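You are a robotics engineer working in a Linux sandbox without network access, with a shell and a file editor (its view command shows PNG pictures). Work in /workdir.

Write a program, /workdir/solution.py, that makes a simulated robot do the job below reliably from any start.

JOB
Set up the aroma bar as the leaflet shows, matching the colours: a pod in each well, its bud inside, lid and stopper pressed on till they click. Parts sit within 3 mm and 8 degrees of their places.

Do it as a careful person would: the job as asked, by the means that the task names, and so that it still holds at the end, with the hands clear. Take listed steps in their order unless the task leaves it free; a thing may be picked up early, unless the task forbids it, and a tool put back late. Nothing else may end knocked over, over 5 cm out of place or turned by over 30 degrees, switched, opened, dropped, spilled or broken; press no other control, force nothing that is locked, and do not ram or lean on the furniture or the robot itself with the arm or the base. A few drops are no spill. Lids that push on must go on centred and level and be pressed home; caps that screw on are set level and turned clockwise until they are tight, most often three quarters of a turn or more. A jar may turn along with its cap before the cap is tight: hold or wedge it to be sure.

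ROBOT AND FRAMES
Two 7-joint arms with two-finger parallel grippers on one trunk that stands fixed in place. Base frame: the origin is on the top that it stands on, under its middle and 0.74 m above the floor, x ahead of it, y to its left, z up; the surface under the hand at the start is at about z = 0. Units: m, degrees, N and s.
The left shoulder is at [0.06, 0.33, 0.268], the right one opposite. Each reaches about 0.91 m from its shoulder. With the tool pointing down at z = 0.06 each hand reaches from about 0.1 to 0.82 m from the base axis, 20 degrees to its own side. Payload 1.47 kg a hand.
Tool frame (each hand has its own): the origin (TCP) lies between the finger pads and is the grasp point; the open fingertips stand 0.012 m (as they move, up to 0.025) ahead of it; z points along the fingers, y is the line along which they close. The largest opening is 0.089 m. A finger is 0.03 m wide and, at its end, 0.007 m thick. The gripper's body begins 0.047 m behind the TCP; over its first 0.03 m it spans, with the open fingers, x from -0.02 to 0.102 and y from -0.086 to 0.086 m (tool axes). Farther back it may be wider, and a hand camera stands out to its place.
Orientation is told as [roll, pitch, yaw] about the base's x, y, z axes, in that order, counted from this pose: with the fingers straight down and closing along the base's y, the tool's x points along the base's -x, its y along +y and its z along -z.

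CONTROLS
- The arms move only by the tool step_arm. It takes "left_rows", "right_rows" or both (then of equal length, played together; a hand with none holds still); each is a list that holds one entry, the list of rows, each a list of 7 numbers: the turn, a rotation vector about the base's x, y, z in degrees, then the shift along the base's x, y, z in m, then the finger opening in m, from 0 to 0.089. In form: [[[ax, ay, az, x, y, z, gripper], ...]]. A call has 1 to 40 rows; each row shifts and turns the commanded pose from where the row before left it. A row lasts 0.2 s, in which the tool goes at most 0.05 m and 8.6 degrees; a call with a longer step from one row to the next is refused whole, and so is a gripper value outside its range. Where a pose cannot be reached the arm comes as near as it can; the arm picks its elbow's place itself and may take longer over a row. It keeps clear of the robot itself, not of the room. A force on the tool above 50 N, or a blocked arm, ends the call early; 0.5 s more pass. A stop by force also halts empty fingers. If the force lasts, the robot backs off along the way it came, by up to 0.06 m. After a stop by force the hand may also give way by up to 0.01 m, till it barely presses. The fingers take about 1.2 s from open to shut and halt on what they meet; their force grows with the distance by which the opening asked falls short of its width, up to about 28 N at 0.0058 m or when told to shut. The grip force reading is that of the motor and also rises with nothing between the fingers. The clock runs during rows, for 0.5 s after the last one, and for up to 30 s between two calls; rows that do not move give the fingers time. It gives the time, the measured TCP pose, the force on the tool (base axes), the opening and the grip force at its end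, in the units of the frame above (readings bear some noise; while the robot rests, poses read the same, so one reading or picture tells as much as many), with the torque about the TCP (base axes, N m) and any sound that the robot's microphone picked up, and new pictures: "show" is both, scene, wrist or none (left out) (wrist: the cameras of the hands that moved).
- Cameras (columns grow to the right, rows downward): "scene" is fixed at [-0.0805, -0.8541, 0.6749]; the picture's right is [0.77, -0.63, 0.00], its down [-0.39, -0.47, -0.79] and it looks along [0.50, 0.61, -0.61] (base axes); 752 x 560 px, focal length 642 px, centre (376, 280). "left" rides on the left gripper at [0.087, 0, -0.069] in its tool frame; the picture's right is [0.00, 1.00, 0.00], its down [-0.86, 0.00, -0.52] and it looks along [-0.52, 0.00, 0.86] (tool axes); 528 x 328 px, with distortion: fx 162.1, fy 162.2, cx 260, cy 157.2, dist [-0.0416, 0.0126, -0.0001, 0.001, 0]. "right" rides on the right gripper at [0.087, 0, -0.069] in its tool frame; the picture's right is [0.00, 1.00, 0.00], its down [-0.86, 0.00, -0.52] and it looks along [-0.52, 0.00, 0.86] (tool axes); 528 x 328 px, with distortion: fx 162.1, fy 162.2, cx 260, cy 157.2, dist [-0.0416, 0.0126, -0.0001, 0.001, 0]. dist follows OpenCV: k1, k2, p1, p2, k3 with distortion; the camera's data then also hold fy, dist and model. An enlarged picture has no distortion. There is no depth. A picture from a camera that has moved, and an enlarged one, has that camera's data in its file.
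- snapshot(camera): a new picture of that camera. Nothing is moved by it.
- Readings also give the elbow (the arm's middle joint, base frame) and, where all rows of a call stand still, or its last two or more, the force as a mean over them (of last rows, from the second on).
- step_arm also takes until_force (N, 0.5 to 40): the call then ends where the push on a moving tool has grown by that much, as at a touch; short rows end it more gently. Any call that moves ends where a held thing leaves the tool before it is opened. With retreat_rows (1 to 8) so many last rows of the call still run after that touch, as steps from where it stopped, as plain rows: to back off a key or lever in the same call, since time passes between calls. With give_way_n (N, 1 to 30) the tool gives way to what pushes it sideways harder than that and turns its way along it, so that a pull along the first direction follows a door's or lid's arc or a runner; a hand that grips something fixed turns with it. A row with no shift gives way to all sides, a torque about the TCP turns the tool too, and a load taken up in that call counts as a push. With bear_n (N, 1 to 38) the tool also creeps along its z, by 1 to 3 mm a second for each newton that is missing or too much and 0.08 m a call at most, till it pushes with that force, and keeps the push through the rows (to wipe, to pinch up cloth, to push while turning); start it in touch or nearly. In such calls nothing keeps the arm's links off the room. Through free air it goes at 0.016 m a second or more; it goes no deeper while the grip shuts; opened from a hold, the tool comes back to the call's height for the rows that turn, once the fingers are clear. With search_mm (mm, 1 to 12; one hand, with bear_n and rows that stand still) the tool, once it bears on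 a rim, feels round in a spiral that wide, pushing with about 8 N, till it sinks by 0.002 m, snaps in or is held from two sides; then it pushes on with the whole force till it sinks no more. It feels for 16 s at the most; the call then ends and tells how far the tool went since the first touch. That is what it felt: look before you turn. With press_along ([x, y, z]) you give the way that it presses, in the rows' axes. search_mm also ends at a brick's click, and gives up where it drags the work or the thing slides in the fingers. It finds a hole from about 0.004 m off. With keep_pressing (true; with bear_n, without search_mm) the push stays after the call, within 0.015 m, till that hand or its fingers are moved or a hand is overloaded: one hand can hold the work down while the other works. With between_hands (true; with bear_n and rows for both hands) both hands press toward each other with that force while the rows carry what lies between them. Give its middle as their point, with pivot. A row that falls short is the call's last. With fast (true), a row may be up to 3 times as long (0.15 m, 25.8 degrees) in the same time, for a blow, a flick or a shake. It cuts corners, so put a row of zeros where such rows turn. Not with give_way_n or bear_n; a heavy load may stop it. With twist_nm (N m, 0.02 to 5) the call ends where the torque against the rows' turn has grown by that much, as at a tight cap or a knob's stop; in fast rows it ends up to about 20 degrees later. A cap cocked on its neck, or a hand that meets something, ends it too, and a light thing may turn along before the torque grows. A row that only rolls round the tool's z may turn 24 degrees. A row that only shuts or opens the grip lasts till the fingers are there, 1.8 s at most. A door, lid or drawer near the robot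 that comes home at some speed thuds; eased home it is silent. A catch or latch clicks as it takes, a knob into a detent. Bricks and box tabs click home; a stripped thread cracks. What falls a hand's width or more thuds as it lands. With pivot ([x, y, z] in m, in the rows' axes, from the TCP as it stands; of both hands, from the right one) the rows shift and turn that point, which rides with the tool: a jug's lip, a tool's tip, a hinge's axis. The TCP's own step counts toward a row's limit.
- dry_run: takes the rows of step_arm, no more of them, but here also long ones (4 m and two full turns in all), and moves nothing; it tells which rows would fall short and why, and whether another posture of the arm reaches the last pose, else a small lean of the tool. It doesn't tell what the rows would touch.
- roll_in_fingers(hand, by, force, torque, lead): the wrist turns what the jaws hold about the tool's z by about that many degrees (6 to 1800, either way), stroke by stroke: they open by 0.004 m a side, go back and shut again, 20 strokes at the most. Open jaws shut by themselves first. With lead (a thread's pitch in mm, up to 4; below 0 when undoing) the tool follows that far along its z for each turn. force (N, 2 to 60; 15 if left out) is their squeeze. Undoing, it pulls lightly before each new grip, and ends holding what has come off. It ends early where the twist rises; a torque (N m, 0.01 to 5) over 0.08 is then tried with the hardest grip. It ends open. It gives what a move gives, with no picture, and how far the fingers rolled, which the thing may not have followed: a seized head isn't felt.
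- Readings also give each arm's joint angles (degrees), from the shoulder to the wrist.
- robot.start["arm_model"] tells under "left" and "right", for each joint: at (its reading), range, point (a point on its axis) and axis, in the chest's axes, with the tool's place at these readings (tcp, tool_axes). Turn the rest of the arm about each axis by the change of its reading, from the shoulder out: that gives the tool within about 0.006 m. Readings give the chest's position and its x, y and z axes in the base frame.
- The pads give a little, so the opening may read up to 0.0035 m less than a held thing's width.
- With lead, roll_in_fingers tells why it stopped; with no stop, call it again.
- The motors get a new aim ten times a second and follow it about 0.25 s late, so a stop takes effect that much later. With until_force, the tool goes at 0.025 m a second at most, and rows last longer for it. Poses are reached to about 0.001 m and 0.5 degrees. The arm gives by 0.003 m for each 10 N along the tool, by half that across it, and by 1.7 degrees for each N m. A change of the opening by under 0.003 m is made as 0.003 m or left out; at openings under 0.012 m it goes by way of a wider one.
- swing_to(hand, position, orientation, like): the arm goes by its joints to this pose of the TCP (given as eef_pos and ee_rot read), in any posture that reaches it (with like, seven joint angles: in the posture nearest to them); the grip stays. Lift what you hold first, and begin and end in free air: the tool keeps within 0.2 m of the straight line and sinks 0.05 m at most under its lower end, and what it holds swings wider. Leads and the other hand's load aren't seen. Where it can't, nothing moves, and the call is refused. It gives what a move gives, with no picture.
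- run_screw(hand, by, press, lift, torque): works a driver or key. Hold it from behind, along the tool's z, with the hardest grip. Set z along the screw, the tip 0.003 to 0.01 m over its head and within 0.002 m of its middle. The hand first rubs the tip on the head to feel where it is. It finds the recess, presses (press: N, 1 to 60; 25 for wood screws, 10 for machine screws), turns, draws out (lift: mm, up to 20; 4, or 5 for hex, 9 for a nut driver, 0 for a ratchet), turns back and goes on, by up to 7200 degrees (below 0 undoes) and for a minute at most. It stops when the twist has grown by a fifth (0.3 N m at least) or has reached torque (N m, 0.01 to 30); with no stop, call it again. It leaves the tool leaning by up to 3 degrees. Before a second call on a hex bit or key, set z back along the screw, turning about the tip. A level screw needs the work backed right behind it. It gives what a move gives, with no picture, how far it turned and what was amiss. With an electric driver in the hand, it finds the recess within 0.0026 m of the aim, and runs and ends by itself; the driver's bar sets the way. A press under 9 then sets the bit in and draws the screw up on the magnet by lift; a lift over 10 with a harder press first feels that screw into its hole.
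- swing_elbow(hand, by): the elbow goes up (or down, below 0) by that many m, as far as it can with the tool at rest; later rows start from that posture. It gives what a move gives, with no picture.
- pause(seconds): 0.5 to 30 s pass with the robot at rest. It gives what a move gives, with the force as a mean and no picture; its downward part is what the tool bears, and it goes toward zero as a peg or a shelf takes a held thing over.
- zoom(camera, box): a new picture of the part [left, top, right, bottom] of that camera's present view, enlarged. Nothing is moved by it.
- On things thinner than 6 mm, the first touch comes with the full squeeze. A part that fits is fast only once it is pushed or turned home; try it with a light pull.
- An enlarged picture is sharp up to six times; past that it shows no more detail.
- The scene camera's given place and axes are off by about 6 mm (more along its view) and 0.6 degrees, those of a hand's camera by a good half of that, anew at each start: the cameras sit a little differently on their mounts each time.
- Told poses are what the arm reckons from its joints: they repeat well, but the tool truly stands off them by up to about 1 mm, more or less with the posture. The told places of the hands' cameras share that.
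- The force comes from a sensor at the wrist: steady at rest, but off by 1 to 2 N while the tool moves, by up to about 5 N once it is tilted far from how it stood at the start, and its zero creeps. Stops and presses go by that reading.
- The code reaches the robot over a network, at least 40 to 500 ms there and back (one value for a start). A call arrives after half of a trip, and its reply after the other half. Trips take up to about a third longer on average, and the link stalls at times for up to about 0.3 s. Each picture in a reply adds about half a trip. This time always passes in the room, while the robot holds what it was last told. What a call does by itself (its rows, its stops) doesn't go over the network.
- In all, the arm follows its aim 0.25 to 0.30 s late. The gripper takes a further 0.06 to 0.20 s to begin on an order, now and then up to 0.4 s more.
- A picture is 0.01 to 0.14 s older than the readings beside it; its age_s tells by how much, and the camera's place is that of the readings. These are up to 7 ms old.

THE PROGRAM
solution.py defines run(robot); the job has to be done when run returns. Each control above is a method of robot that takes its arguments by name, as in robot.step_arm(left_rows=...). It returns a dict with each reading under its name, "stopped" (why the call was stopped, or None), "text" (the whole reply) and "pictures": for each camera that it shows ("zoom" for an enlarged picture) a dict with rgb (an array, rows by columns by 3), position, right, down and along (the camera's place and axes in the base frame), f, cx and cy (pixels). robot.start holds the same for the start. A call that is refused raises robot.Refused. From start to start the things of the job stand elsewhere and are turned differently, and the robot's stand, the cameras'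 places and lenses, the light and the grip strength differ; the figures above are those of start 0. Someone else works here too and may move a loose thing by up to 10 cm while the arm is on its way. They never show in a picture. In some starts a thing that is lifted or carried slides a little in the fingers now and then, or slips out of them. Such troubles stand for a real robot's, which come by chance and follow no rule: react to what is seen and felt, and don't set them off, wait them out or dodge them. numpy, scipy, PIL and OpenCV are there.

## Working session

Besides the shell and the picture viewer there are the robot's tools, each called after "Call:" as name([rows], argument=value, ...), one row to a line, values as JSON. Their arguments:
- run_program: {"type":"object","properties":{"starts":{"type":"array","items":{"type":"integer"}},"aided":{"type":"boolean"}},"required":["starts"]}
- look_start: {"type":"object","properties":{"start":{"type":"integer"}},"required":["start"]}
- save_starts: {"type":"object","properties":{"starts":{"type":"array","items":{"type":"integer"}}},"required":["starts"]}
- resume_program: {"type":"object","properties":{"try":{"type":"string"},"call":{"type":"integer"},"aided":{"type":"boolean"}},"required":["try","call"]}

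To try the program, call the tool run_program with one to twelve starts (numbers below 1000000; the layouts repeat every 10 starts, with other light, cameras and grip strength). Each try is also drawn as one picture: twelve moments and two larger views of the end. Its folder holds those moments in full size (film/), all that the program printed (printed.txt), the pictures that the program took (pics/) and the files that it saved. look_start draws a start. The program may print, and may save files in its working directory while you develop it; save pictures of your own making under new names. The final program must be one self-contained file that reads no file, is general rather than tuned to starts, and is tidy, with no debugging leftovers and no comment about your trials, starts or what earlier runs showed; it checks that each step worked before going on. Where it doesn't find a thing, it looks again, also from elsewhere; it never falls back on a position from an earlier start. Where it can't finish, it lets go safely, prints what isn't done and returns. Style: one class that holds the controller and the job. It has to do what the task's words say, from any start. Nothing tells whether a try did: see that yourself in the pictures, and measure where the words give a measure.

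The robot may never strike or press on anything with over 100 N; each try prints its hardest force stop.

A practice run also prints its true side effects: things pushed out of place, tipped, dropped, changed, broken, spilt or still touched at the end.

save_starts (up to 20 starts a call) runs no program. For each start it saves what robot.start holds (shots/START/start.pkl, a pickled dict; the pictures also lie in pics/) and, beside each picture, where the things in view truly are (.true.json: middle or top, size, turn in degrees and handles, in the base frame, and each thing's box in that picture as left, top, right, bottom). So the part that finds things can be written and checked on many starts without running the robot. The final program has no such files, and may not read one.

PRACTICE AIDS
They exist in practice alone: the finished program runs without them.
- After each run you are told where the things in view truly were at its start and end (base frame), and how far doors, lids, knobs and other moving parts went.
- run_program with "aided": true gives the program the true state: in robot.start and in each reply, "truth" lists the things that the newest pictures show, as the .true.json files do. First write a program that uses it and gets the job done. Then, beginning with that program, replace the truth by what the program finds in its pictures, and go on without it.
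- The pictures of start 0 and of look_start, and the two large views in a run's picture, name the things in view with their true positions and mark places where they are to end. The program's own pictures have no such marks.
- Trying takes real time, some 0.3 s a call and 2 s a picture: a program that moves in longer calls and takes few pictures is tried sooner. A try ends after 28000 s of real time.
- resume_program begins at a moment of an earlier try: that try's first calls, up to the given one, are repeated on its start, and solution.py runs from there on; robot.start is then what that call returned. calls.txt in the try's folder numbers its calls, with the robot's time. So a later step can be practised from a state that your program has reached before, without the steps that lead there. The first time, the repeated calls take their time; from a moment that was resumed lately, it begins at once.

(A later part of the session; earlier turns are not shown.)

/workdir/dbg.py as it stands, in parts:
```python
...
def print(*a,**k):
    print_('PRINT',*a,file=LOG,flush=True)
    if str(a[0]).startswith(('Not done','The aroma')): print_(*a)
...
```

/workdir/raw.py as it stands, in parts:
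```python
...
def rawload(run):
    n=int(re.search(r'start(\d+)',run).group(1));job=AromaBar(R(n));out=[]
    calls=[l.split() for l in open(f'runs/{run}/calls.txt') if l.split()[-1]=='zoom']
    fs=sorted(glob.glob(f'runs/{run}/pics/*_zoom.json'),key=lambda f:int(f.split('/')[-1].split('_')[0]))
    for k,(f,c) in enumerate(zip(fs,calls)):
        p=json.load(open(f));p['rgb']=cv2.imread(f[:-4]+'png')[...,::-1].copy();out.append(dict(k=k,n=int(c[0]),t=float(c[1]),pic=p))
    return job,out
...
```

```bash
cd /workdir && sed -n 1180,1665p solution.py
```

```text
        first = np.nan_to_num(self.sample(views[0], "grain", points)) * patch
        second = np.nan_to_num(self.sample(views[1], "grain", levels)) * patch
        both, one, other = (gaussian_filter(a * b, (0, 8, 8)) for a, b in
                            ((first, second), (first[None], first), (second, second)))
        likeness = (both / np.sqrt(one * other + 1e-12))[:, patch]
        sure = likeness.max(0) >= np.percentile(likeness.max(0), 30)
        top = points[patch].mean(0) + np.percentile(rises[likeness.argmax(0)][sure], 88) * UP
        return Record(centre=top - 0.014 * UP, axis=UP, seated=top[2] < BUD_ROOM)

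    def close_look(self, part):
        """The exact pose of a part, and whether that is its place; None if it is not where it is thought to be."""
        near_seat = self.is_near_seat(part)
        in_pod = near_seat and part.kind == "bud"
        move = None if near_seat else self.plan_to_seat(part, part.pose)
        if near_seat:
            part.pose = self.seat_of(part)
        views = self.inspect(part, (0, 18) if in_pod else (8, 42), 0.06, part.shape.radius + 0.03, move and move.hand)
        if not views:
            return None
        if not near_seat:
            return self.find_part(part, views)
        pose = {"pod": self.pod_in_well, "bud": self.bud_in_pod}.get(part.kind, self.cap_on_seat)(part, views)
        if pose and pose.seated:
            return pose
        if self.track_plinth():
            return None
        return pose if pose or in_pod else self.find_part(part, views)

    def places_to_look(self, part):
        """Where a part was last seen, what looks like it round there, its own place, and its likenesses anywhere."""
        if part.pose:
            yield part.pose
            self.gather_leads(self.inspect(part, (0, 24), 0.2, 0.22), [part])
            yield from part.leads[:2]
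        if part.handled:
            yield self.seat_of(part)
        self.survey(part)
        yield from part.leads[:4]

    def locate(self, part):
        """Finds a part's exact pose and tells whether it sits in its place."""
        last = part.pose
        for guess in self.places_to_look(part):
            try:
                part.pose = guess
                pose = self.close_look(part)
            finally:
                part.pose = last
            if pose:
                part.pose = pose
                self.clutter = [spot for spot in self.clutter if self.apart(spot, pose.centre) > 0.03]
                return pose.seated
            part.missed_at.append(guess.centre)
        raise RuntimeError("it was not found")

    # ---------------------------------------------------------------- planning grips

    def grip_spot(self, part, axis, limits, bias):
        """Where in the tool frame a part's middle is best held, or None.

        axis is the part's axis in the tool frame. Each limit is the upward direction in that frame
        and how far below the part's middle the fingertips' corners may then reach. bias moves the
        part toward one edge of the pads.
        """
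        spots = self.grid(np.zeros(2), 0.025, 0.0005)
        spots = np.c_[spots[:, 0], np.zeros(len(spots)), spots[:, 1]]
        for up, reach in limits:
            spots = spots[FINGER_HALF_WIDTH * abs(up[0]) + part.shape.radius * abs(up[1]) + spots @ up <= reach + 1e-6]
        if not len(spots):
            return None
        wall = spots[:, None] + np.linspace(*part.shape.wall, 25)[:, None] * axis
        inside = np.minimum(FINGER_HALF_WIDTH - np.abs(wall[..., 0]), np.minimum(-wall[..., 2], 0.034 + wall[..., 2]))
        hold = np.sqrt(np.clip(inside / 0.008, 0, 1)).mean(1)
        best = np.argmax(hold - (100 if bias else 3) * np.abs(spots[:, 0] - bias))
        return spots[best] + self.tip_length(2 * part.shape.radius) * UP if hold[best] > 0.15 else None

    def put_choice(self, hand, grip, goal, start=None, yaws=YAWS, extra=0.0):
        """The best turn about the vertical for setting a part's middle at a goal.

        A grip is a part, its middle and axis in the tool frame, and the tool frame for setting it down.
        """
        part, stages = grip.part, []
        for grip in [grip] + self.righting_grip(part, grip.frame @ grip.axis):
            frames = self.turn(UP, yaws) @ grip.frame
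            tcps = goal - frames @ grip.centre
            opening = 2 * part.shape.radius + 0.01
            balls = np.vstack([self.hand_balls(opening), self.part_balls(part, grip)])
            stages += [(self.lifted(tcps, frames, balls, 0.045), frames, opening, part),
                       (tcps + 0.004 * UP, frames, opening, part)]
        return self.best_choice(hand, stages, start, extra)

    def approaches(self, axis, tilt):
        """Ways to take a part and turn its axis to this tilt: (cost, tool frames to take it, to set it down)."""
        change, heading = tilt - self.tilt_of(axis), self.heading_of(axis)
        sizes = (0, 10, 20, 30) if abs(change) < 20 else np.array([0.39, 0.33, 0.45]) * change
        for rank, size in enumerate(sizes):
            for pitch in {size, -size}:
                if abs(change) < 20 and abs(axis[2]) > 0.95:
                    set_down = self.tool_frame(YAWS, pitch)
                    yield 1.2 * rank, self.turn(self.frame_of(axis)[:, 1], -change) @ set_down, set_down
                    continue
                for way in (1, -1):
                    yaws = heading + 90 - 90 * way + (YAWS if abs(axis[2]) > 0.998 else np.zeros(1))
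                    if abs(pitch - way * change) < 72:
                        yield 1.2 * rank, self.tool_frame(yaws, pitch - way * change), self.tool_frame(yaws, pitch)

    def plan_move(self, part, pose, tilt, reach, goals, skew=0):
        """The cheapest grip with which a hand can take a part and set it, with its axis at this tilt, on a goal.

        goals gives each hand's possible places for the part's middle. Slanted or lopsided grips
        count for more with a bud, as it falls level only out of an upright, centred one. With skew,
        a small part is taken as if it lay turned by so much.
        """
        shape, best = part.shape, None
        pose = Record(centre=pose.centre, axis=self.turn(UP, skew) @ pose.axis)
        wider = 2 * (shape.half - shape.radius) * abs(np.sin(np.radians(skew)))
        for (cost, frames, set_down), bias, play in product(self.approaches(pose.axis, tilt),
                                                            (0, 0.008, -0.008), (0.016, 0.008)):
            cost = (cost + 2.0 * bool(bias)) * (4 if part.kind == "bud" else 1) + 2.0 * (play < 0.01)
            if best and cost + 1.0 > best.cost:
                continue
            axis = frames[0].T @ pose.axis
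            limits = [(frame[2], self.rest_height(part, pose.axis) - 0.0025) for frame in frames]
            spot = self.grip_spot(part, axis, limits + [(set_down[0][2], reach)], bias)
            if spot is None:
                continue
            opening = 2 * shape.radius + wider + play + 0.003 * (part.kind == "bud")
            tcps = pose.centre - frames @ spot
            balls = np.vstack([self.hand_balls(opening), self.part_balls(part, Record(centre=spot, axis=axis))])
            lifts = self.lifted(tcps, frames, balls, 0.04) - tcps
            lifts -= 0.06 * self.unit(frames[:, :, 2] * [1, 1, 0]) * self.meets_robot(part, pose, lifts)[:, None]
            stages = [(tcps + share * lifts, frames, opening, part) for share in (1, 0.4, 0)]
            for hand in goals:
                take = self.best_choice(hand, stages, extra=np.where(self.meets_robot(part, pose, lifts), np.inf, cost))
                if not take:
                    continue
                take.opening, take.wider = opening, wider
                take.grip = Record(part=part, centre=spot, axis=axis, frame=set_down[take.index])
                for goal in goals[hand]:
                    put = self.put_choice(hand, take.grip, goal, take.joints)
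                    if put:
                        take.goal, take.cost = goal, take.cost + put.cost
                        best = self.cheapest([best, take])
                        break
        return best

    def meets_robot(self, part, pose, lifts):
        """For each of these shifts of a part, whether it would bring the part against the robot's trunk."""
        path = pose.centre + np.multiply.outer(np.linspace(0.2, 1, 5), lifts)
        gap = self.distance(path, self.robot_solids()[:3]).min(0)
        return gap < np.hypot(part.shape.radius, part.shape.half) + 0.003

    def righting_grip(self, part, axis):
        """The grip (in a list) that will stand a part up from its side; none if it is not to lie so."""
        if part.shape.tilt or abs(axis[2]) > 0.7:
            return []
        frame = self.tool_frame(self.heading_of(axis), 55)
        centre = self.tip_length(2 * part.shape.radius) * UP - 0.006 * frame[2]
        return [Record(part=part, centre=centre, axis=frame.T @ axis, frame=frame)]

    def release_point(self, part):
        """Where a part's middle is when it is let go; the fingers do not fit into a pod."""
        centre = self.seat_of(part).centre
        if part.kind == "bud":
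            centre[2] = POD_RIM + part.shape.reach + 0.0015
        return centre

    def plan_to_seat(self, part, pose):
        """A move that takes a part from this pose straight to its place, or None."""
        if abs(self.tilt_of(pose.axis) - part.shape.tilt) >= 20:
            return None
        goals = dict.fromkeys(HANDS, [self.release_point(part)])
        return self.plan_move(part, pose, part.shape.tilt, part.shape.reach, goals)

    def free_spots(self, part, hands):
        """A few roomy places on the table, near the part, that these hands reach with ease."""
        spots = self.grid(*TABLE, 0.02)
        spots = spots[[cv2.pointPolygonTest(self.table, spot, False) > 0 for spot in spots.tolist()]]
        spots = np.c_[spots, np.zeros(len(spots))]
        room = self.distance(spots + 0.005 * UP, self.solids(part) + self.robot_solids())
        cost = np.linalg.norm(spots - part.pose.centre, axis=1) - 6 * np.minimum(room, 0.11)
        for hand, arm in self.arms.items():
            reach = np.linalg.norm((spots - arm.point[0])[:, :2], axis=1)
            cost += 8 * np.maximum(np.abs(reach - 0.46) - 0.16 if hand in hands else 0.3 - reach, 0)
        chosen = []
        for index in np.argsort(cost):
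            if room[index] > part.shape.radius + 0.02 and all(self.apart(spots[index], s) > 0.07 for s in chosen):
                chosen.append(spots[index])
        return chosen[:8]

    def plan_to_table(self, part):
        """A move to a free place: one that turns the part toward its right way up, or else one for a better hold."""
        now, wanted = self.tilt_of(part.pose.axis), part.shape.tilt
        if abs(now - wanted) > 115:
            wanted = 105 if part.kind == "stopper" else 90
        for tilt in dict.fromkeys((wanted, 90 * round(now / 90))):
            axis = self.turn([0, 1, 0], tilt) @ UP
            height = self.rest_height(part, axis)
            if abs(now - tilt) >= 20:
                goals = {hand: [spot + height * UP for spot in self.free_spots(part, [hand])] for hand in HANDS}
            else:
                spots = [spot + height * UP for spot in self.free_spots(part, HANDS)]
                spots = [spot for spot in spots if self.apart(spot, part.pose.centre) > 0.03]
                spots.sort(key=lambda spot: not self.plan_to_seat(part, Record(centre=spot, axis=axis)))
                goals = dict.fromkeys(HANDS, spots)
            is_small_and_lying = part.shape.radius < 0.02 and abs(now - 90) + abs(tilt - 90) < 20
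            for skew in (0, 20, -20, 90, 45, -45, 70, -70) if is_small_and_lying else (0,):
                if move := self.plan_move(part, part.pose, tilt, height - 0.002, goals, skew):
                    return move
        raise RuntimeError("no hand can get hold of it")

    def plan_touch(self, part, opening):
        """The cheapest way to bring the fingertips' lowest edge over a part in its place, and then just short of it."""
        top, choices = self.seat_of(part).centre + part.shape.half * UP, []
        for hand, pitch in product(HANDS, (0, 10, -10, 20, -20, 30, -30)):
            frames = self.tool_frame(YAWS, pitch)
            tcps = top - frames @ [-np.sign(pitch) * FINGER_HALF_WIDTH, 0, self.tip_length(opening)]
            stages = [(self.lifted(tcps, frames, self.hand_balls(opening), 0.02), frames, opening, part),
                      (tcps + 0.004 * UP, frames, opening, part)]
            choices.append(self.best_choice(hand, stages, extra=abs(pitch) / 8))
        if not any(choices):
            raise RuntimeError("the fingertips cannot reach it")
        return self.cheapest(choices)

    # ---------------------------------------------------------------- handling parts

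    def hover(self, choice, opening):
        """Takes the chosen hand, with this opening, to the first of its poses."""
        self.use(choice.hand)
        self.calibrate()
        self.rise()
        if self.opening[self.hand] != opening:
            self.set_opening(opening)
        self.travel(*choice.poses[0])

    def last_look(self, part, pose):
        """Makes sure, just before touching a part, that nobody has moved it."""
        views = [self.look(pose.centre, part.shape.radius + 0.025)]
        seen = self.match(part, views, pose.centre, pose.axis, (0.003, 0.003, 0, 0, 0, 0))
        if seen.score < 0.4 or np.linalg.norm(seen.centre - pose.centre) > 0.005:
            raise RuntimeError("it is no longer where it was seen")

    def take(self, part, move):
        """Picks a part up as planned."""
        (hover, _), (above, _), (target, _) = move.poses
        loose = not self.is_near_seat(part)
        self.hover(move, move.opening)
        if loose:
            self.last_look(part, part.pose)
        try:
            if not self.shift(above, until_force=6):
                self.shift(target, 0.002 if part.kind == "bud" else 0.004, until_force=4)
            if np.linalg.norm(self.reading("eef_pos") - target) > 0.003:
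                raise RuntimeError("the fingers met something")
            if loose:
                self.last_look(part, part.pose)
            if not (self.close_gently(BUD_GRIP + move.wider) if part.kind == "bud" else self.close_firmly(part)):
                raise RuntimeError("the fingers did not close on it properly")
        except RuntimeError:
            self.shunned[self.hand].append(move.joints)
            self.set_opening(move.opening)
            self.shift(hover, 0.015)
            raise
        tcp, frame = self.tool_pose(self.hand)
        self.held, self.clicked, part.missed_at, part.handled = move.grip, False, [], True
        self.held.centre = frame.T @ (part.pose.centre - tcp) * [1, 0, 1]
        self.shift(hover, 0.015)

    def close_firmly(self, part):
        self.set_opening(2 * part.shape.radius - 0.012)
        return self.holds(part) and self.reading("width") < 2 * part.shape.radius + 0.005

    def close_gently(self, first):
        """Closes on a bud until it is just held, since a firm grip would crush it.

        The gripper makes no change under 3 mm, so each small step starts from a wider opening.
        """
        for opening in np.arange(first, 0.007, -0.001):
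            self.set_opening(opening)
            forces = []
            for seconds in (1.5, 0.5, 0.5, 0.5):
                self.state.update(self.robot.pause(seconds=seconds))
                forces.append(self.reading("grip_force"))
            if np.mean(forces) > BUD_FORCE:
                return True
            self.set_opening(opening + 0.005)
        return False

    def lower(self, target):
        """Lowers the held part to a target or a little beyond, until it meets what is under it."""
        above = target + 0.013 * UP
        if not self.shift(above, until_force=5):
            self.shift(above + (above - self.reading("eef_pos")) * [1, 1, 0])
            stride = 0.001 if self.held.part.kind == "bud" else 0.002
            self.shift(self.aim[self.hand] - 0.02 * UP, stride, until_force=3.5)

    def push(self, force, rest):
        """Pushes down in small steps, giving way sideways, until a click or until the force is reached."""
        start = self.reading("eef_pos")
        for _ in range(16):
            load = self.reading("wrist_force") - rest
            if self.clicked or load[2] > force - 1 or self.reading("eef_pos")[2] < start[2] - 0.014:
                break
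            step = np.append(np.clip(load[:2] * 0.00012, -0.001, 0.001), -min(0.003, (force - load[2]) * 0.0004))
            if self.shift(self.aim[self.hand] + step):
                break
        self.shift(self.reading("eef_pos"))

    def let_go(self):
        """Opens the fingers a little and lifts them clear."""
        part, (tcp, frame) = self.held.part, self.tool_pose(self.hand)
        part.pose = Record(centre=tcp + frame @ self.held.centre, axis=frame @ self.held.axis)
        self.held = None
        self.set_opening(max(2 * part.shape.radius, self.reading("width")) + 0.012)
        self.rise(0.04)

    def set_on_table(self, spots):
        """Sets the held part down on the first of these spots that the hand can reach."""
        height = self.rest_height(self.held.part, self.held.frame @ self.held.axis)
        puts = (self.put_choice(self.hand, self.held, np.append(spot[:2], height)) for spot in spots)
        put = next(filter(None, puts), None)
        if not put:
            raise RuntimeError("no free place can be reached")
        self.travel(*put.poses[0])
        self.lower(put.poses[1][0] - 0.004 * UP)
        self.let_go()

    def carry_to_seat(self, part):
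        """Carries the held part over its place, aiming by a fresh look at the plinth; gives the TCP's target."""
        for _ in range(4):
            put = self.put_choice(self.hand, self.held, self.release_point(part))
            if not put:
                raise RuntimeError("its place cannot be reached with this grip")
            hover, frame = put.poses[0]
            self.travel(hover, frame)
            if not self.track_plinth():
                target = self.release_point(part) - self.tool_pose(self.hand)[1] @ self.held.centre
                self.shift(np.append(target[:2], hover[2]))
                return target
        raise RuntimeError("the plinth cannot be made out from over its place")

    def set_in_place(self, part):
        """Sets the held part into its place, feeling round for that if it does not go in.

        A part that has slid down in the fingers seems to stand too high, so it also counts as in
        once it has sunk well below where it first touched.
        """
        touches = []
        for offset in np.vstack([np.zeros((2, 3)), self.rings([(0.0015, 0), (0.003, 0)], 4)]):
            target = self.carry_to_seat(part)
            rest = self.reading("wrist_force")
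            if part.kind == "bud":
                self.shift(target, 0.002, until_force=3.5)
                if self.track_plinth():
                    continue
            else:
                self.lower(target + offset)
                touches.append(self.reading("eef_pos")[2] - target[2])
                self.push(7, rest)
            allowed = np.clip(max(touches, default=0) - 0.004, part.shape.proud, part.shape.proud + 0.005)
            if self.clicked or -0.005 < self.reading("eef_pos")[2] - target[2] < allowed:
                return self.let_go()
        raise RuntimeError("it does not go in")

    def empty_hand(self):
        """After a mishap, sets down whatever is still held: on a free place, else where the hand is."""
        with suppress(*self.troubles):
            if self.held:
                self.set_on_table(self.free_spots(self.held.part, [self.hand]))
        with suppress(*self.troubles):
            if self.held:
                self.shift(self.aim[self.hand] * [1, 1, 0], until_force=4)
                self.let_go()

    def press_home(self, part):
        """Presses on a lid or stopper with the fingertips until it clicks."""
        opening = 0.02 if part.kind == "lid" else 0.0
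        touch = self.plan_touch(part, opening)
        self.hover(touch, opening)
        self.last_look(part, self.seat_of(part))
        rest = self.reading("wrist_force")
        self.shift(touch.poses[1][0] - 0.008 * UP, 0.003, until_force=4)
        self.push(42, rest)
        self.rise(0.02)

    def lay_flat(self, bud):
        """Makes a bud that stands on end lie down: its pod is lifted, tipped this way and that, and set back.

        A bud that leans on the wall falls when tipped to the side; an upright one is made to lean first.
        """
        pod = self.sibling(bud, "pod")
        pod.pose = self.seat_of(pod)
        lean = self.heading_of(bud.pose.centre - pod.pose.centre)
        bud.pose = self.seat_of(bud)
        move = self.plan_to_seat(pod, pod.pose)
        if not move:
            raise RuntimeError("it stands on end, and no hand can get hold of its pod")
        pod.placed = False
        self.take(pod, move)
        level = self.tool_pose(self.hand)[1]
        spots = [self.outward_pose(self.hand, bearing, 0.42, 0)[0] * [1, 1, 0] for bearing in range(-75, 31, 15)]
        turns, spots = self.turn(UP, np.tile(YAWS, len(spots))), np.repeat(spots, len(YAWS), 0)
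        frames = [level] + [self.turn(self.axis_of(lean + side, 90), tilt) @ level
                            for side, tilt in product((0, 180, 270, 0, 180), (45, 0))]
        stages = [(spots + 0.15 * UP, turns @ frame, move.opening, pod) for frame in frames]
        rocking = self.best_choice(self.hand, stages)
        for pose in rocking.poses if rocking else []:
            self.travel(*pose)
        self.set_in_place(pod)

    def bring(self, part):
        """Takes a part to its place, or first to a free spot to turn it or to get a better hold."""
        if part.kind == "bud" and self.is_near_seat(part):
            self.lay_flat(part)
        elif move := self.plan_to_seat(part, part.pose):
            self.take(part, move)
            self.set_in_place(part)
        else:
            move = self.plan_to_table(part)
            self.take(part, move)
            self.set_on_table([move.goal])

    # ---------------------------------------------------------------- the job

    def install(self, part):
        """Looks at a part and does what it needs, until it is seen in its place and has clicked if it should."""
        self.clicked, presses, mishaps = False, 0, 0
        pod = self.sibling(part, "pod")
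        for _ in range(12):
            try:
                if not (self.clicked and part.kind in CLICKING or self.locate(part)):
                    self.bring(part)
                elif self.clicked or part.kind not in CLICKING:
                    part.placed = True
                elif presses < 3:
                    self.press_home(part)
                    presses += 1
                else:
                    print(f"The {part.name} does not click.")
                    return
            except self.troubles as trouble:
                print(f"The {part.name}: {trouble}.")
                self.empty_hand()
                mishaps += 1
                if mishaps == 3 and part.pose:
                    self.survey(part)
            if part is not pod and not pod.placed:
                self.install(pod)
            if part.placed or mishaps == 5 or part is not pod and not pod.placed:
                return

    def prepare(self):
        """Lifts both hands above everything, moves the right one out of the way and maps the table."""
        for hand in HANDS:
            self.hand = hand
            self.shift(np.append(self.aim[hand][:2], HIGH), 0.04)
        tcp, frame = self.outward_pose("right", *PARKED)
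        self.swing(tcp, frame, self.postures("right", tcp[None], frame[None])[0][0])
        self.hand = "left"
        for _ in range(2):
            with suppress(*self.troubles):
                return self.survey()
        return self.survey()

    def is_due(self, part):
        """Whether a part is the first of its colour that is not in place."""
        return part is next((other for other in self.parts if other.colour == part.colour and not other.placed), None)

    def run(self):
        """Installs the parts kind by kind, with a second round for any that failed, and tells what is not done."""
        try:
            self.prepare()
            for kind, _, part in product(KINDS, range(2), self.parts):
                if part.kind == kind and self.is_due(part):
                    self.install(part)
        except self.troubles as trouble:
            print(f"Giving up: {trouble}.")
        self.empty_hand()
        with suppress(*self.troubles):
            self.park()
        missing = [part.name for part in self.parts if not part.placed]
        print(f"Not done: {', '.join(missing)}." if missing else "The aroma bar is set up.")


def run(robot):
    AromaBar(robot).run()
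```

```bash
cd /workdir && cat raw.py; ls runs/049_start143; ls runs/049_start143/pics | wc -l; sed -n 380,716p runs/049_start143/calls.txt | cut -c1-170 | head -150
```

```text
from off import *
import json,glob
def rawload(run):
    n=int(re.search(r'start(\d+)',run).group(1));job=AromaBar(R(n));out=[]
    calls=[l.split() for l in open(f'runs/{run}/calls.txt') if l.split()[-1]=='zoom']
    fs=sorted(glob.glob(f'runs/{run}/pics/*_zoom.json'),key=lambda f:int(f.split('/')[-1].split('_')[0]))
    for k,(f,c) in enumerate(zip(fs,calls)):
        p=json.load(open(f));p['rgb']=cv2.imread(f[:-4]+'png')[...,::-1].copy();out.append(dict(k=k,n=int(c[0]),t=float(c[1]),pic=p))
    return job,out
if __name__=='__main__':
    job,pics=rawload(sys.argv[1]);a,b=int(sys.argv[2]),int(sys.argv[3])
    sheet([label(p['pic']['rgb'].copy(),f"{p['k']} n{p['n']} {p['t']:.0f}s") for p in pics[a:b]],'v/o.png',int(sys.argv[4]),float(sys.argv[5]))
calls.txt
film
film.png
pics
printed.txt
solution.py
374
380 544.6 s zoom
381 547.4 s step_arm
382 548.2 s step_arm
383 549.5 s swing_to
384 549.6 s zoom
385 552.3 s step_arm
386 554.8 s step_arm
387 554.9 s zoom
388 556.3 s step_arm
389 558.2 s step_arm
390 560.3 s swing_to
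391 562.5 s swing_to
392 564.7 s swing_to
393 564.8 s zoom
394 565.7 s step_arm
395 567.6 s step_arm
396 568.4 s step_arm
397 570.3 s step_arm
398 571.1 s step_arm
399 571.9 s step_arm
400 572.8 s step_arm
401 573.6 s step_arm
402 574.8 s step_arm
403 576.0 s step_arm
404 577.7 s step_arm
405 580.1 s swing_to
406 580.2 s zoom
407 581.5 s swing_to
408 581.6 s zoom
409 583.8 s step_arm
410 584.8 s swing_to
411 584.9 s zoom
412 587.2 s step_arm
413 588.1 s step_arm
414 589.5 s step_arm
415 590.3 s step_arm
416 591.4 s step_arm
417 593.9 s step_arm
418 595.2 s swing_to
419 597.3 s swing_to
420 597.4 s zoom
421 598.6 s swing_to
422 598.7 s zoom
423 601.3 s step_arm
424 602.1 s step_arm
425 603.1 s swing_to
426 603.2 s zoom
427 606.0 s step_arm
428 608.4 s step_arm
429 608.5 s zoom
430 609.7 s step_arm
431 611.6 s step_arm
432 613.5 s swing_to
433 613.5 s zoom
434 614.4 s step_arm
435 616.3 s step_arm
436 617.2 s step_arm
437 619.4 s step_arm
438 620.2 s step_arm
439 621.1 s step_arm
440 621.9 s step_arm
441 623.1 s step_arm
442 624.4 s step_arm
443 625.8 s step_arm
444 626.8 s swing_to
445 626.9 s zoom
446 628.2 s swing_to
447 628.3 s zoom
448 630.4 s step_arm
449 631.4 s swing_to
450 631.5 s zoom
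451 633.8 s step_arm
452 634.7 s step_arm
453 635.5 s step_arm
454 636.3 s step_arm
455 637.2 s step_arm
456 638.2 s step_arm
457 642.2 s step_arm
458 644.0 s swing_to
459 645.7 s swing_to
460 645.8 s zoom
461 648.2 s swing_to
462 648.2 s zoom
463 652.6 s step_arm
464 653.6 s step_arm
465 654.8 s swing_to
466 654.9 s zoom
467 657.7 s step_arm
468 660.2 s step_arm
469 660.3 s zoom
470 661.8 s step_arm
471 663.7 s step_arm
472 667.0 s swing_to
473 670.2 s swing_to
474 670.3 s zoom
475 671.1 s step_arm
476 673.1 s step_arm
477 673.9 s step_arm
478 676.2 s step_arm
479 677.0 s step_arm
480 677.9 s step_arm
481 678.7 s step_arm
482 679.9 s step_arm
483 681.2 s step_arm
484 683.3 s step_arm
485 684.5 s swing_to
486 684.6 s zoom
487 687.6 s swing_to
488 687.7 s zoom
489 690.0 s step_arm
490 692.8 s swing_to
491 692.9 s zoom
492 695.7 s step_arm
493 696.9 s swing_to
494 697.0 s zoom
495 700.0 s swing_to
496 700.0 s zoom
497 702.4 s step_arm
498 705.2 s swing_to
499 705.3 s zoom
500 707.9 s step_arm
501 709.1 s swing_to
502 709.1 s zoom
503 712.1 s swing_to
504 712.2 s zoom
505 714.5 s step_arm
506 717.4 s swing_to
507 717.4 s zoom
508 718.7 s step_arm
509 721.1 s swing_to
510 723.4 s swing_to
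511 723.4 s zoom
512 725.7 s swing_to
513 725.8 s zoom
514 728.0 s swing_to
515 728.1 s zoom
516 730.5 s swing_to
517 730.6 s zoom
518 732.8 s swing_to
519 732.9 s zoom
520 735.2 s swing_to
521 735.3 s zoom
522 737.0 s swing_to
523 737.0 s zoom
524 738.9 s swing_to
525 741.6 s step_arm
526 743.5 s swing_to
527 746.0 s swing_to
528 747.9 s swing_to
529 747.9 s zoom
```

View /workdir/runs/049_start143/film.png

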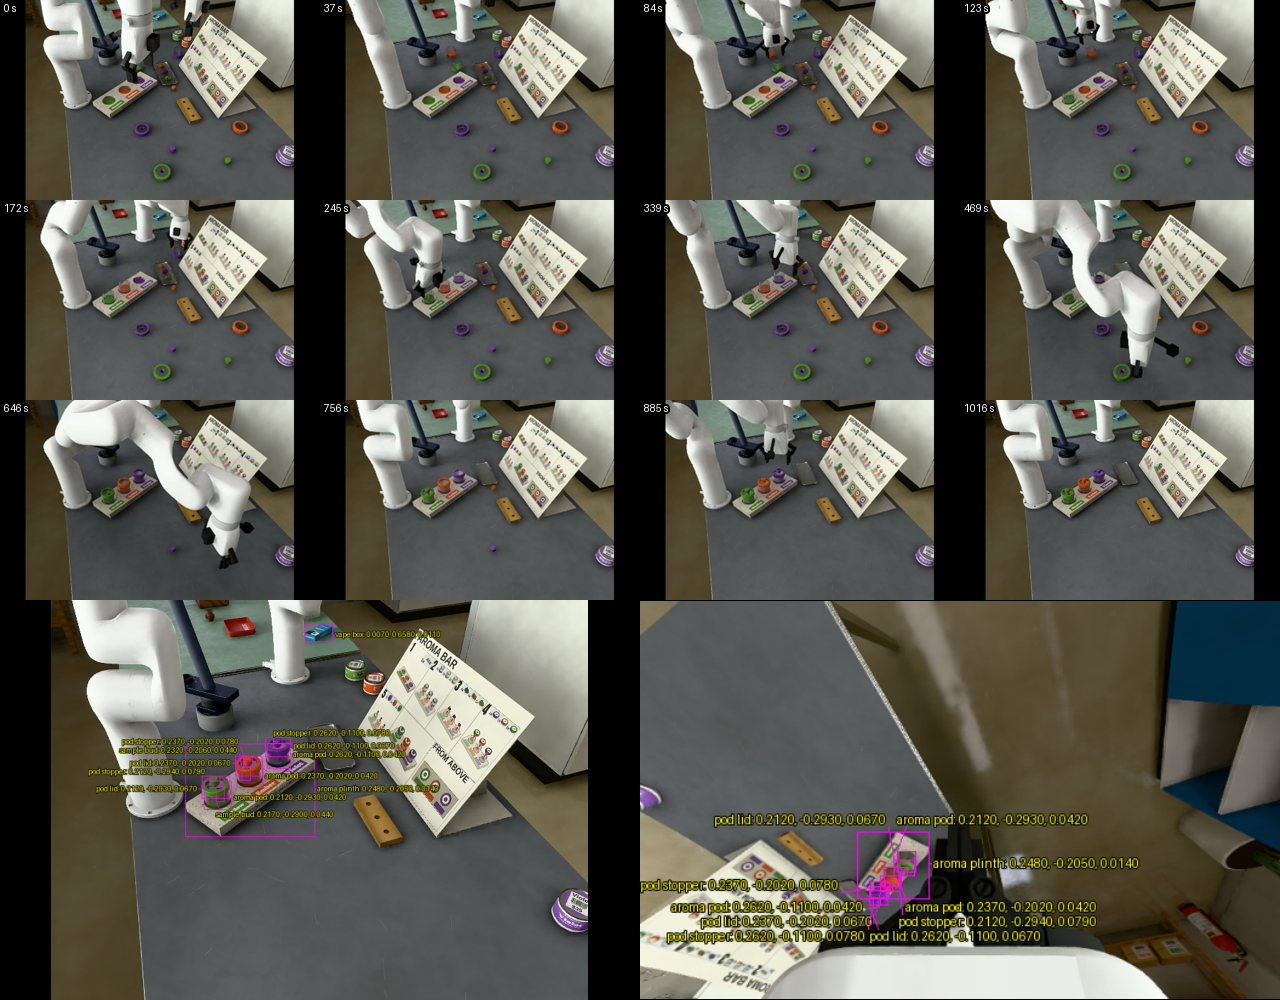

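```bash
cd /workdir && export OMP_NUM_THREADS=1 OPENBLAS_NUM_THREADS=1; cat off.py | head -60; python3 - <<'E'
from raw import *
job,pics=rawload('049_start143')
print([(p['k'],p['n']) for p in pics if 470<p['n']<512])
E
```

```text
import pickle, sys, re, numpy as np, cv2, importlib, time
import core
from core import *
TRUE={'pod':'aroma pod','bud':'sample bud','lid':'pod lid','stopper':'pod stopper','plinth':'aroma plinth','dish':'sample dish','block':'stopper block','leaflet':'leaflet'}
def mm(v): return np.round(np.asarray(v)*1000,1).tolist()
class R:
    class Refused(Exception): pass
    def __init__(s,n): s.start=pickle.load(open(f'shots/{n%10 if n>59 else n}/start.pkl','rb'))
def load(run):
    import glob
    if isinstance(run,int): run=glob.glob(f'runs/{run:03d}_*')[0].split('/')[-1]
    n=int(re.search(r'start(\d+)',run).group(1))
    job=AromaBar(R(n)); pics=pickle.load(open(f'runs/{run}/pics.pkl','rb'))
    for p in pics:
        p['pic']['rgb']=cv2.imdecode(p['pic']['rgb'],1)
    return job,pics
def view(job,p): return job.view_of(p['hand'],p['pic'])
def truths(pics):
    d={}
    for p in pics:
        for t in p['truth'] or []: d[(t['name'],tuple(t['centre']))]=t
    return list(d.values())
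def near(tr,kind,c):
    t=[x for x in tr if x['name']==TRUE[kind]]
    return min(t,key=lambda x:np.linalg.norm(np.array(x['centre'])[:2]-c[:2])) if t else None
def sheet(ims,out,cols=3,scale=1):
    ims=[cv2.resize(i,None,fx=scale,fy=scale,interpolation=cv2.INTER_AREA if scale<1 else cv2.INTER_CUBIC) for i in ims]
    h=max(i.shape[0] for i in ims);w=max(i.shape[1] for i in ims);rows=-(-len(ims)//cols)
    S=np.zeros((rows*h,cols*w,3),np.uint8)
    for k,i in enumerate(ims): S[k//cols*h:k//cols*h+i.shape[0],k%cols*w:k%cols*w+i.shape[1]]=i
    cv2.imwrite(out,S[...,::-1])
def draw(job,v,im,part,pose,col=(255,255,0)):
    for _,px in job.paint(v,part,pose.centre,job.frame_of(pose.axis)).outlines:
        cv2.polylines(im,[np.rint(px*8).astype(np.int32)],True,col,1,cv2.LINE_AA,3)
def label(im,t):
    cv2.putText(im,t,(3,16),0,0.55,(0,0,0),3);cv2.putText(im,t,(3,16),0,0.55,(255,255,0),1);return im
if __name__=='__main__':
    job,pics=load(int(sys.argv[1]) if sys.argv[1].isdigit() else sys.argv[1])
    if len(sys.argv)==2:
        for k,p in enumerate(pics): print(p['n'],p['hand'],p['tag'],end='; ')
    else:
        a,b=int(sys.argv[2]),int(sys.argv[3])
        sel=[p for p in pics if a<=p['n']<=b and (len(sys.argv)<7 or sys.argv[6] in str(p['tag']))]
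        sheet([label(p['pic']['rgb'].copy(),f"{p['n']} {p['tag'][-1:]}") for p in sel],'v/o.png',int(sys.argv[4]),float(sys.argv[5]))
def prep(job,pics):
    for h in HANDS:
        sv=[view(job,p) for p in pics if p['hand']==h and p['tag'][-1:]==['survey']][:3]
        if sv: job.balance_colours(sv)
def at(job,pics,*ns):
    sel=[p for p in pics if p['n'] in ns]
    for p in sel: job.mount_error[p['hand']]=p['mount'];job.flats=dict(p['flats']);job.hand=p['hand']
    return sel,[view(job,p) for p in sel]
def part_of(job,name): return [p for p in job.parts if p.name==name][0]
def gray(l,k=300): return np.repeat(np.clip(l*k,0,255).astype(np.uint8)[...,None],3,2)
[(109, 474), (110, 486), (111, 488), (112, 491), (113, 494), (114, 496), (115, 499), (116, 502), (117, 504), (118, 507), (119, 511)]
```

```bash
cd /workdir && export OMP_NUM_THREADS=1 OPENBLAS_NUM_THREADS=1; python3 raw.py 049_start143 110 116 3 1; cat dbg.py
```

```text
import time, pickle
TRUE={'pod':'aroma pod','bud':'sample bud','lid':'pod lid','stopper':'pod stopper','plinth':'aroma plinth','dish':'sample dish','block':'stopper block','leaflet':'leaflet'}
LOG=open('log.txt','w')
def log(*a): print_(*a,file=LOG,flush=True)
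print_=print
def print(*a,**k):
    print_('PRINT',*a,file=LOG,flush=True)
    if str(a[0]).startswith(('Not done','The aroma')): print_(*a)
def mm(v): return np.round(np.asarray(v)*1000,1).tolist()
class Spy:
    def __init__(s,r): s._r=r;s.start=r.start;s.Refused=r.Refused;s.truth=r.start.get('truth') or [];s.n=0;s.t=0;s.pics=[]
    def __getattr__(s,name):
        def f(**k):
            try: r=getattr(s._r,name)(**k)
            except s._r.Refused as x:
                log('REFUSED',name,k,x);raise
            s.n+=1;s.t=r.get('clock',s.t)
            if r.get('truth'): s.truth=r['truth']
            if r.get('heard'): log(f'  [{s.n}] heard',r['heard'],[r[h+'_wrist_force'] for h in HANDS])
            if r['stopped'] and 'as was asked' not in r['stopped']: log(f'  [{s.n}] STOP',r['stopped'][:100],[(r[h+'_eef_pos'],r[h+'_width'],r[h+'_grip_force']) for h in HANDS])
            if 'out of reach' in r['text']: log(f'  [{s.n}] SHORT',[l for l in r['text'].split('\n') if 'out of reach' in l])
            if name=='zoom':
                p=dict(r['pictures']['zoom']);p['rgb']=cv2.imencode('.png',p['rgb'])[1]
                s.pics.append(dict(n=s.n,hand=k['camera'],pic=p,truth=r.get('truth'),tag=list(s.tags),mount=s.job.mount_error[k['camera']].copy(),flats=dict(s.job.flats),tool=s.job.tool_pose(k['camera']),held=s.job.held and (s.job.held.centre,s.job.held.axis)))
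            return r
        return f
def tag(fn):
    def g(s,*a,**k):
        s.robot.tags.append(fn.__name__+(':'+a[0].name if a and hasattr(a[0],'name') else ''))
        try: return fn(s,*a,**k)
        finally: s.robot.tags.pop()
    return g
class Dbg(AromaBar):
    def tr(s,kind,c):
        t=[x for x in s.robot.truth if x['name']==TRUE[kind]]
        return min(t,key=lambda x:np.linalg.norm(np.array(x['centre'])[:2]-c[:2])) if t else None
    def cmp(s,part,p):
        if not p: return 'None'
        t=s.tr(part.kind,p.centre)
        return f"{mm(p.centre)} tilt {s.tilt_of(p.axis):.0f} hd {s.heading_of(p.axis):.0f} sc {getattr(p,'score',0):.2f}"+(f" | err {mm(p.centre-t['centre'])} true tilt {t['tilt']} yaw {t['yaw']}" if t else '')
    def L(s,*a): log(f'[{s.robot.n} {s.robot.t:.0f}s]',*a)
    @tag
    def survey(s,*a,**k):
        t=time.process_time();super().survey(*a,**k);s.L('survey cpu %.1f'%(time.process_time()-t),{k:np.round(v,3).tolist() for k,v in s.flats.items()},np.round(s.clutter,2).tolist())
        for p in s.parts:
            if not p.placed: log('    sv',p.name,s.cmp(p,p.pose))
    @tag
    def calibrate(s):
        if s.hand in s.calibrated: return
        super().calibrate();m=s.mount_error[s.hand];s.L('calib',s.hand,mm(m[:3]),np.degrees(m[3:]).round(2))
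    def fit_plinth(s,*a,**k):
        p,sh=super().fit_plinth(*a,**k);t=s.tr('plinth',p);s.L('  plinth',mm(p[:2]),round(p[2],2),sh.round(2),t and (t['centre'],t['yaw']));return p,sh
    @tag
    def track_plinth(s,*a,**k): return super().track_plinth(*a,**k)
    @tag
    def locate(s,p,*a,**k):
        r=super().locate(p,*a,**k);s.L('locate',p.name,s.cmp(p,p.pose));return r
    def find_part(s,p,v,*a,**k):
        r=super().find_part(p,v,*a,**k)
        if len(v)<5 and (not r or r.score<0.6 or len(v)<2): s.L('  find',p.name,len(v),s.cmp(p,r))
        return r
    @tag
    def take(s,p,m):
        s.L('  take',m.hand,'cost %.1f'%m.cost,'tilt %.0f -> %.0f'%(s.tilt_of(-m.poses[0][1][:,2]),s.tilt_of(-m.grip.frame[:,2])),'wider',mm(m.wider),'spot',mm(m.grip.centre),'goal',mm(getattr(m,'goal',0)),m.joints.round().tolist())
        super().take(p,m);s.L('  held',mm(s.held.centre),s.inhand(),'cmd',s.opening[s.hand],s.reading('width'),s.reading('grip_force'))
    def inhand(s):
        tcp,fr=s.tool_pose(s.hand);t=s.tr(s.held.part.kind,tcp)
        return t and ('true',mm(fr.T@(t['centre']-tcp)),t['tilt'])
    @tag
    def last_look(s,p,pose):
        try: return super().last_look(p,pose)
        finally: q=s.lastmatch;s.L('  lastlook',p.kind,'%.2f'%q.score,mm(q.centre-pose.centre))
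    def match(s,*a,**k):
        s.lastmatch=super().match(*a,**k);return s.lastmatch
    def lower(s,t,*a,**k):
        super().lower(t,*a,**k);s.L('  lower',mm(s.reading('eef_pos')-t))
    def push(s,*a,**k):
        z=s.reading('eef_pos');r=super().push(*a,**k);s.L('  push',a[0],mm(s.reading('eef_pos')-z),'z',s.reading('eef_pos')[2],s.clicked);return r
    def cap_on_seat(s,p,*a,**k):
        q=super().cap_on_seat(p,*a,**k);c=s.seat_of(p).centre
        s.L('  seated',p.name,bool(q and q.seated),q and mm(q.centre-c),s.cmp(p,q))
        return q
    def pod_in_well(s,p,*a,**k):
        q=super().pod_in_well(p,*a,**k);c=s.seat_of(p).centre
        s.L('  seated',p.name,bool(q and q.seated),q and mm(q.centre-c),s.cmp(p,q))
        return q
    def glide(s,t,q):
        r=super().glide(t,q);s.L('  GLIDE',mm(np.array(r[s.hand+'_eef_pos'])-t),np.round(np.array(r[s.hand+'_joint angles'])-q).tolist(),r['stopped']);return r
    @tag
    def lay_flat(s,p):
        s.L('  ROCK',p.name);super().lay_flat(p)
    def bud_in_pod(s,p,v):
        r=super().bud_in_pod(p,v);c=s.seat_of(p).centre;t=s.tr('bud',c)
        s.L('  budtop',p.name,r is not None and mm(r.centre+0.014*UP-c*[1,1,0]),t and (mm(t['centre']-c),t['tilt'],t['foot_top_z']));return r
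    def travel(s,tcp,fr):
        try: super().travel(tcp,fr)
        except s.troubles as x: s.L('  NOWAY',s.hand,mm(s.tool_pose(s.hand)[0]),mm(tcp),str(x)[:60]);raise
    def let_go(s):
        s.L('  letgo',s.inhand(),mm(s.held.centre));super().let_go()
    def empty_hand(s):
        s.nbad=getattr(s,'nbad',0)+1
        if s.nbad>s.maxbad or s.robot.n>1800: raise SystemError('too many troubles')
        super().empty_hand()
    maxbad=5
    @tag
    def install(s,p):
        t=time.process_time();r=super().install(p);s.L('INSTALLED' if p.placed else 'FAILED',p.name,'cpu %.1f'%(time.process_time()-t));return r
def run(robot):
    for h in HANDS:
        if h not in robot.start.setdefault('pictures',{}): robot.start['pictures'][h]=robot.snapshot(camera=h)['pictures'][h]
    spy=Spy(robot);spy.tags=[];job=spy.job=JOB(spy)
    try: job.run()
    except Exception as x:
        import traceback;log(traceback.format_exc());print_('ABORT',repr(x)[:100])
    finally:
        pickle.dump(spy.pics,open('pics.pkl','wb'))
JOB=Dbg
```

View /workdir/v/o.png

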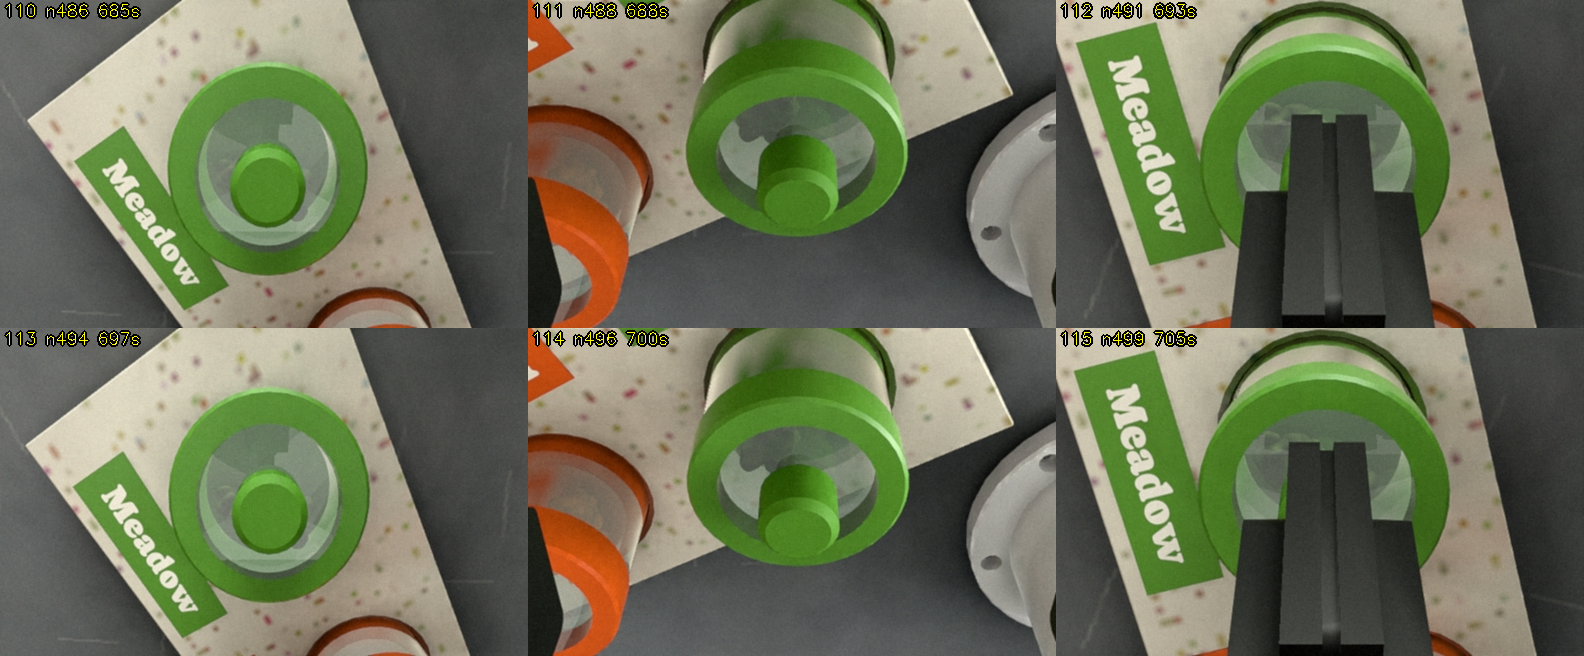

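View /workdir/runs/049_start148/film.png

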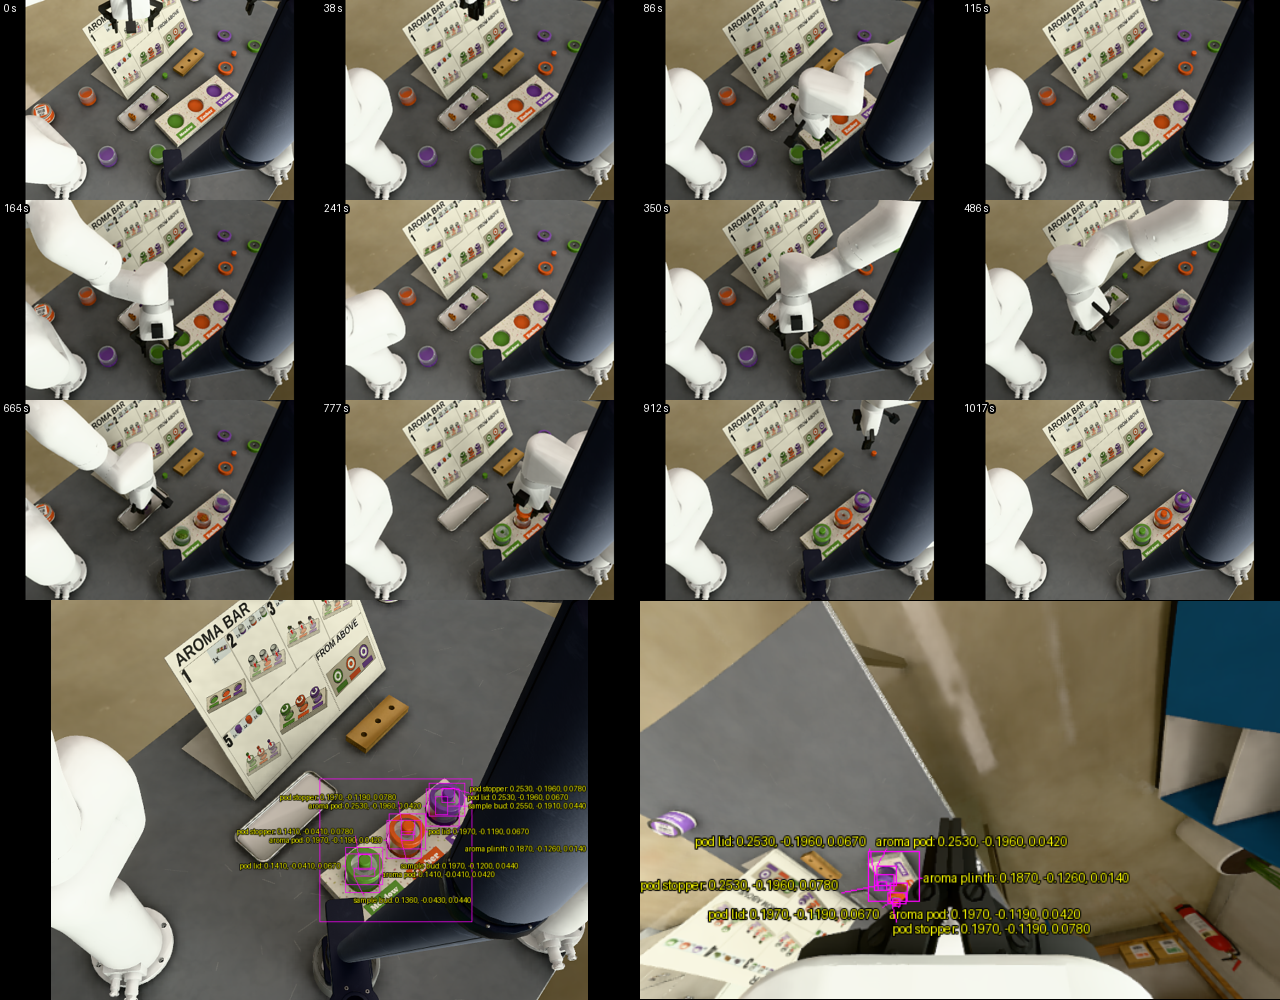

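```bash
cd /workdir && export OMP_NUM_THREADS=1 OPENBLAS_NUM_THREADS=1; python3 raw.py 049_start148 14 50 6 0.55; sed -n 45,200p runs/049_start148/calls.txt | awk '{printf "%s:%s:%s ", $1,$2,$4}'
```

```text
45:70.8:zoom 46:72.1:swing_to 47:72.2:zoom 48:86.5:swing_to 49:86.6:zoom 50:88.0:swing_to 51:89.9:swing_to 52:90.1:zoom 53:93.9:step_arm 54:95.5:swing_to 55:95.6:zoom 56:98.5:step_arm 57:100.7:step_arm 58:101.6:step_arm 59:103.5:step_arm 60:108.8:swing_to 61:110.6:swing_to 62:113.6:swing_to 63:115.5:step_arm 64:118.2:swing_to 65:120.2:swing_to 66:121.8:swing_to 67:123.4:swing_to 68:123.5:zoom 69:125.3:swing_to 70:127.8:swing_to 71:128.9:swing_to 72:129.0:zoom 73:130.4:swing_to 74:130.5:zoom 75:133.1:swing_to 76:133.2:zoom 77:136.9:swing_to 78:140.9:swing_to 79:141.8:swing_to 80:142.0:zoom 81:144.9:swing_to 82:151.7:swing_to 83:151.8:zoom 84:156.0:step_arm 85:159.2:swing_to 86:159.4:zoom 87:162.2:step_arm 88:164.5:step_arm 89:165.3:step_arm 90:167.2:step_arm 91:171.6:step_arm 92:176.2:swing_to 93:176.3:zoom 94:181.5:swing_to 95:184.7:swing_to 96:184.8:zoom 97:191.8:swing_to 98:194.2:swing_to 99:195.7:swing_to 100:198.0:swing_to 101:200.0:swing_to 102:202.6:swing_to 103:204.7:swing_to 104:204.8:zoom 105:208.5:step_arm 106:210.8:step_arm 107:211.7:step_arm 108:213.6:step_arm 109:215.4:step_arm 110:219.0:swing_to 111:219.1:zoom 112:221.5:swing_to 113:221.6:zoom 114:223.9:swing_to 115:224.0:zoom 116:226.5:swing_to 117:226.6:zoom 118:228.9:swing_to 119:229.0:zoom 120:231.5:swing_to 121:231.6:zoom 122:233.5:swing_to 123:233.6:zoom 124:235.6:swing_to 125:238.3:step_arm 126:240.9:swing_to 127:243.5:swing_to 128:245.2:swing_to 129:245.4:zoom 130:247.7:swing_to 131:247.8:zoom 132:249.3:swing_to 133:249.4:zoom 134:251.1:swing_to 135:251.2:zoom 136:252.8:swing_to 137:253.0:zoom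 138:255.4:swing_to 139:255.5:zoom 140:257.3:swing_to 141:257.4:zoom 142:263.2:swing_to 143:275.3:swing_to 144:277.2:step_arm 145:280.7:swing_to 146:283.1:swing_to 147:285.7:swing_to 148:285.9:zoom 149:288.8:swing_to 150:295.6:swing_to 151:295.7:zoom 152:300.7:step_arm 153:307.4:swing_to 154:307.5:zoom 155:310.4:step_arm 156:312.7:step_arm 157:313.6:step_arm 158:315.5:step_arm 159:321.9:swing_to 160:324.4:swing_to 161:326.1:swing_to 162:327.8:swing_to 163:329.6:step_arm 164:331.6:swing_to 165:333.4:swing_to 166:335.4:swing_to 167:335.5:zoom 168:337.1:swing_to 169:339.8:swing_to 170:339.9:zoom 171:344.9:step_arm 172:346.7:swing_to 173:346.8:zoom 174:349.7:step_arm 175:352.0:step_arm 176:352.9:step_arm 177:354.8:step_arm 178:356.5:step_arm 179:359.5:swing_to 180:362.3:swing_to 181:362.4:zoom 182:364.6:swing_to 183:364.7:zoom 184:366.6:step_arm 185:367.8:swing_to 186:367.9:zoom 187:370.2:step_arm 188:372.3:step_arm 189:372.4:zoom 190:374.0:step_arm 191:375.6:step_arm 192:378.7:swing_to 193:381.0:swing_to 194:383.3:swing_to 195:383.4:zoom 196:384.4:step_arm 197:386.4:step_arm 198:387.3:step_arm 199:389.1:step_arm 200:390.0:step_arm 
```

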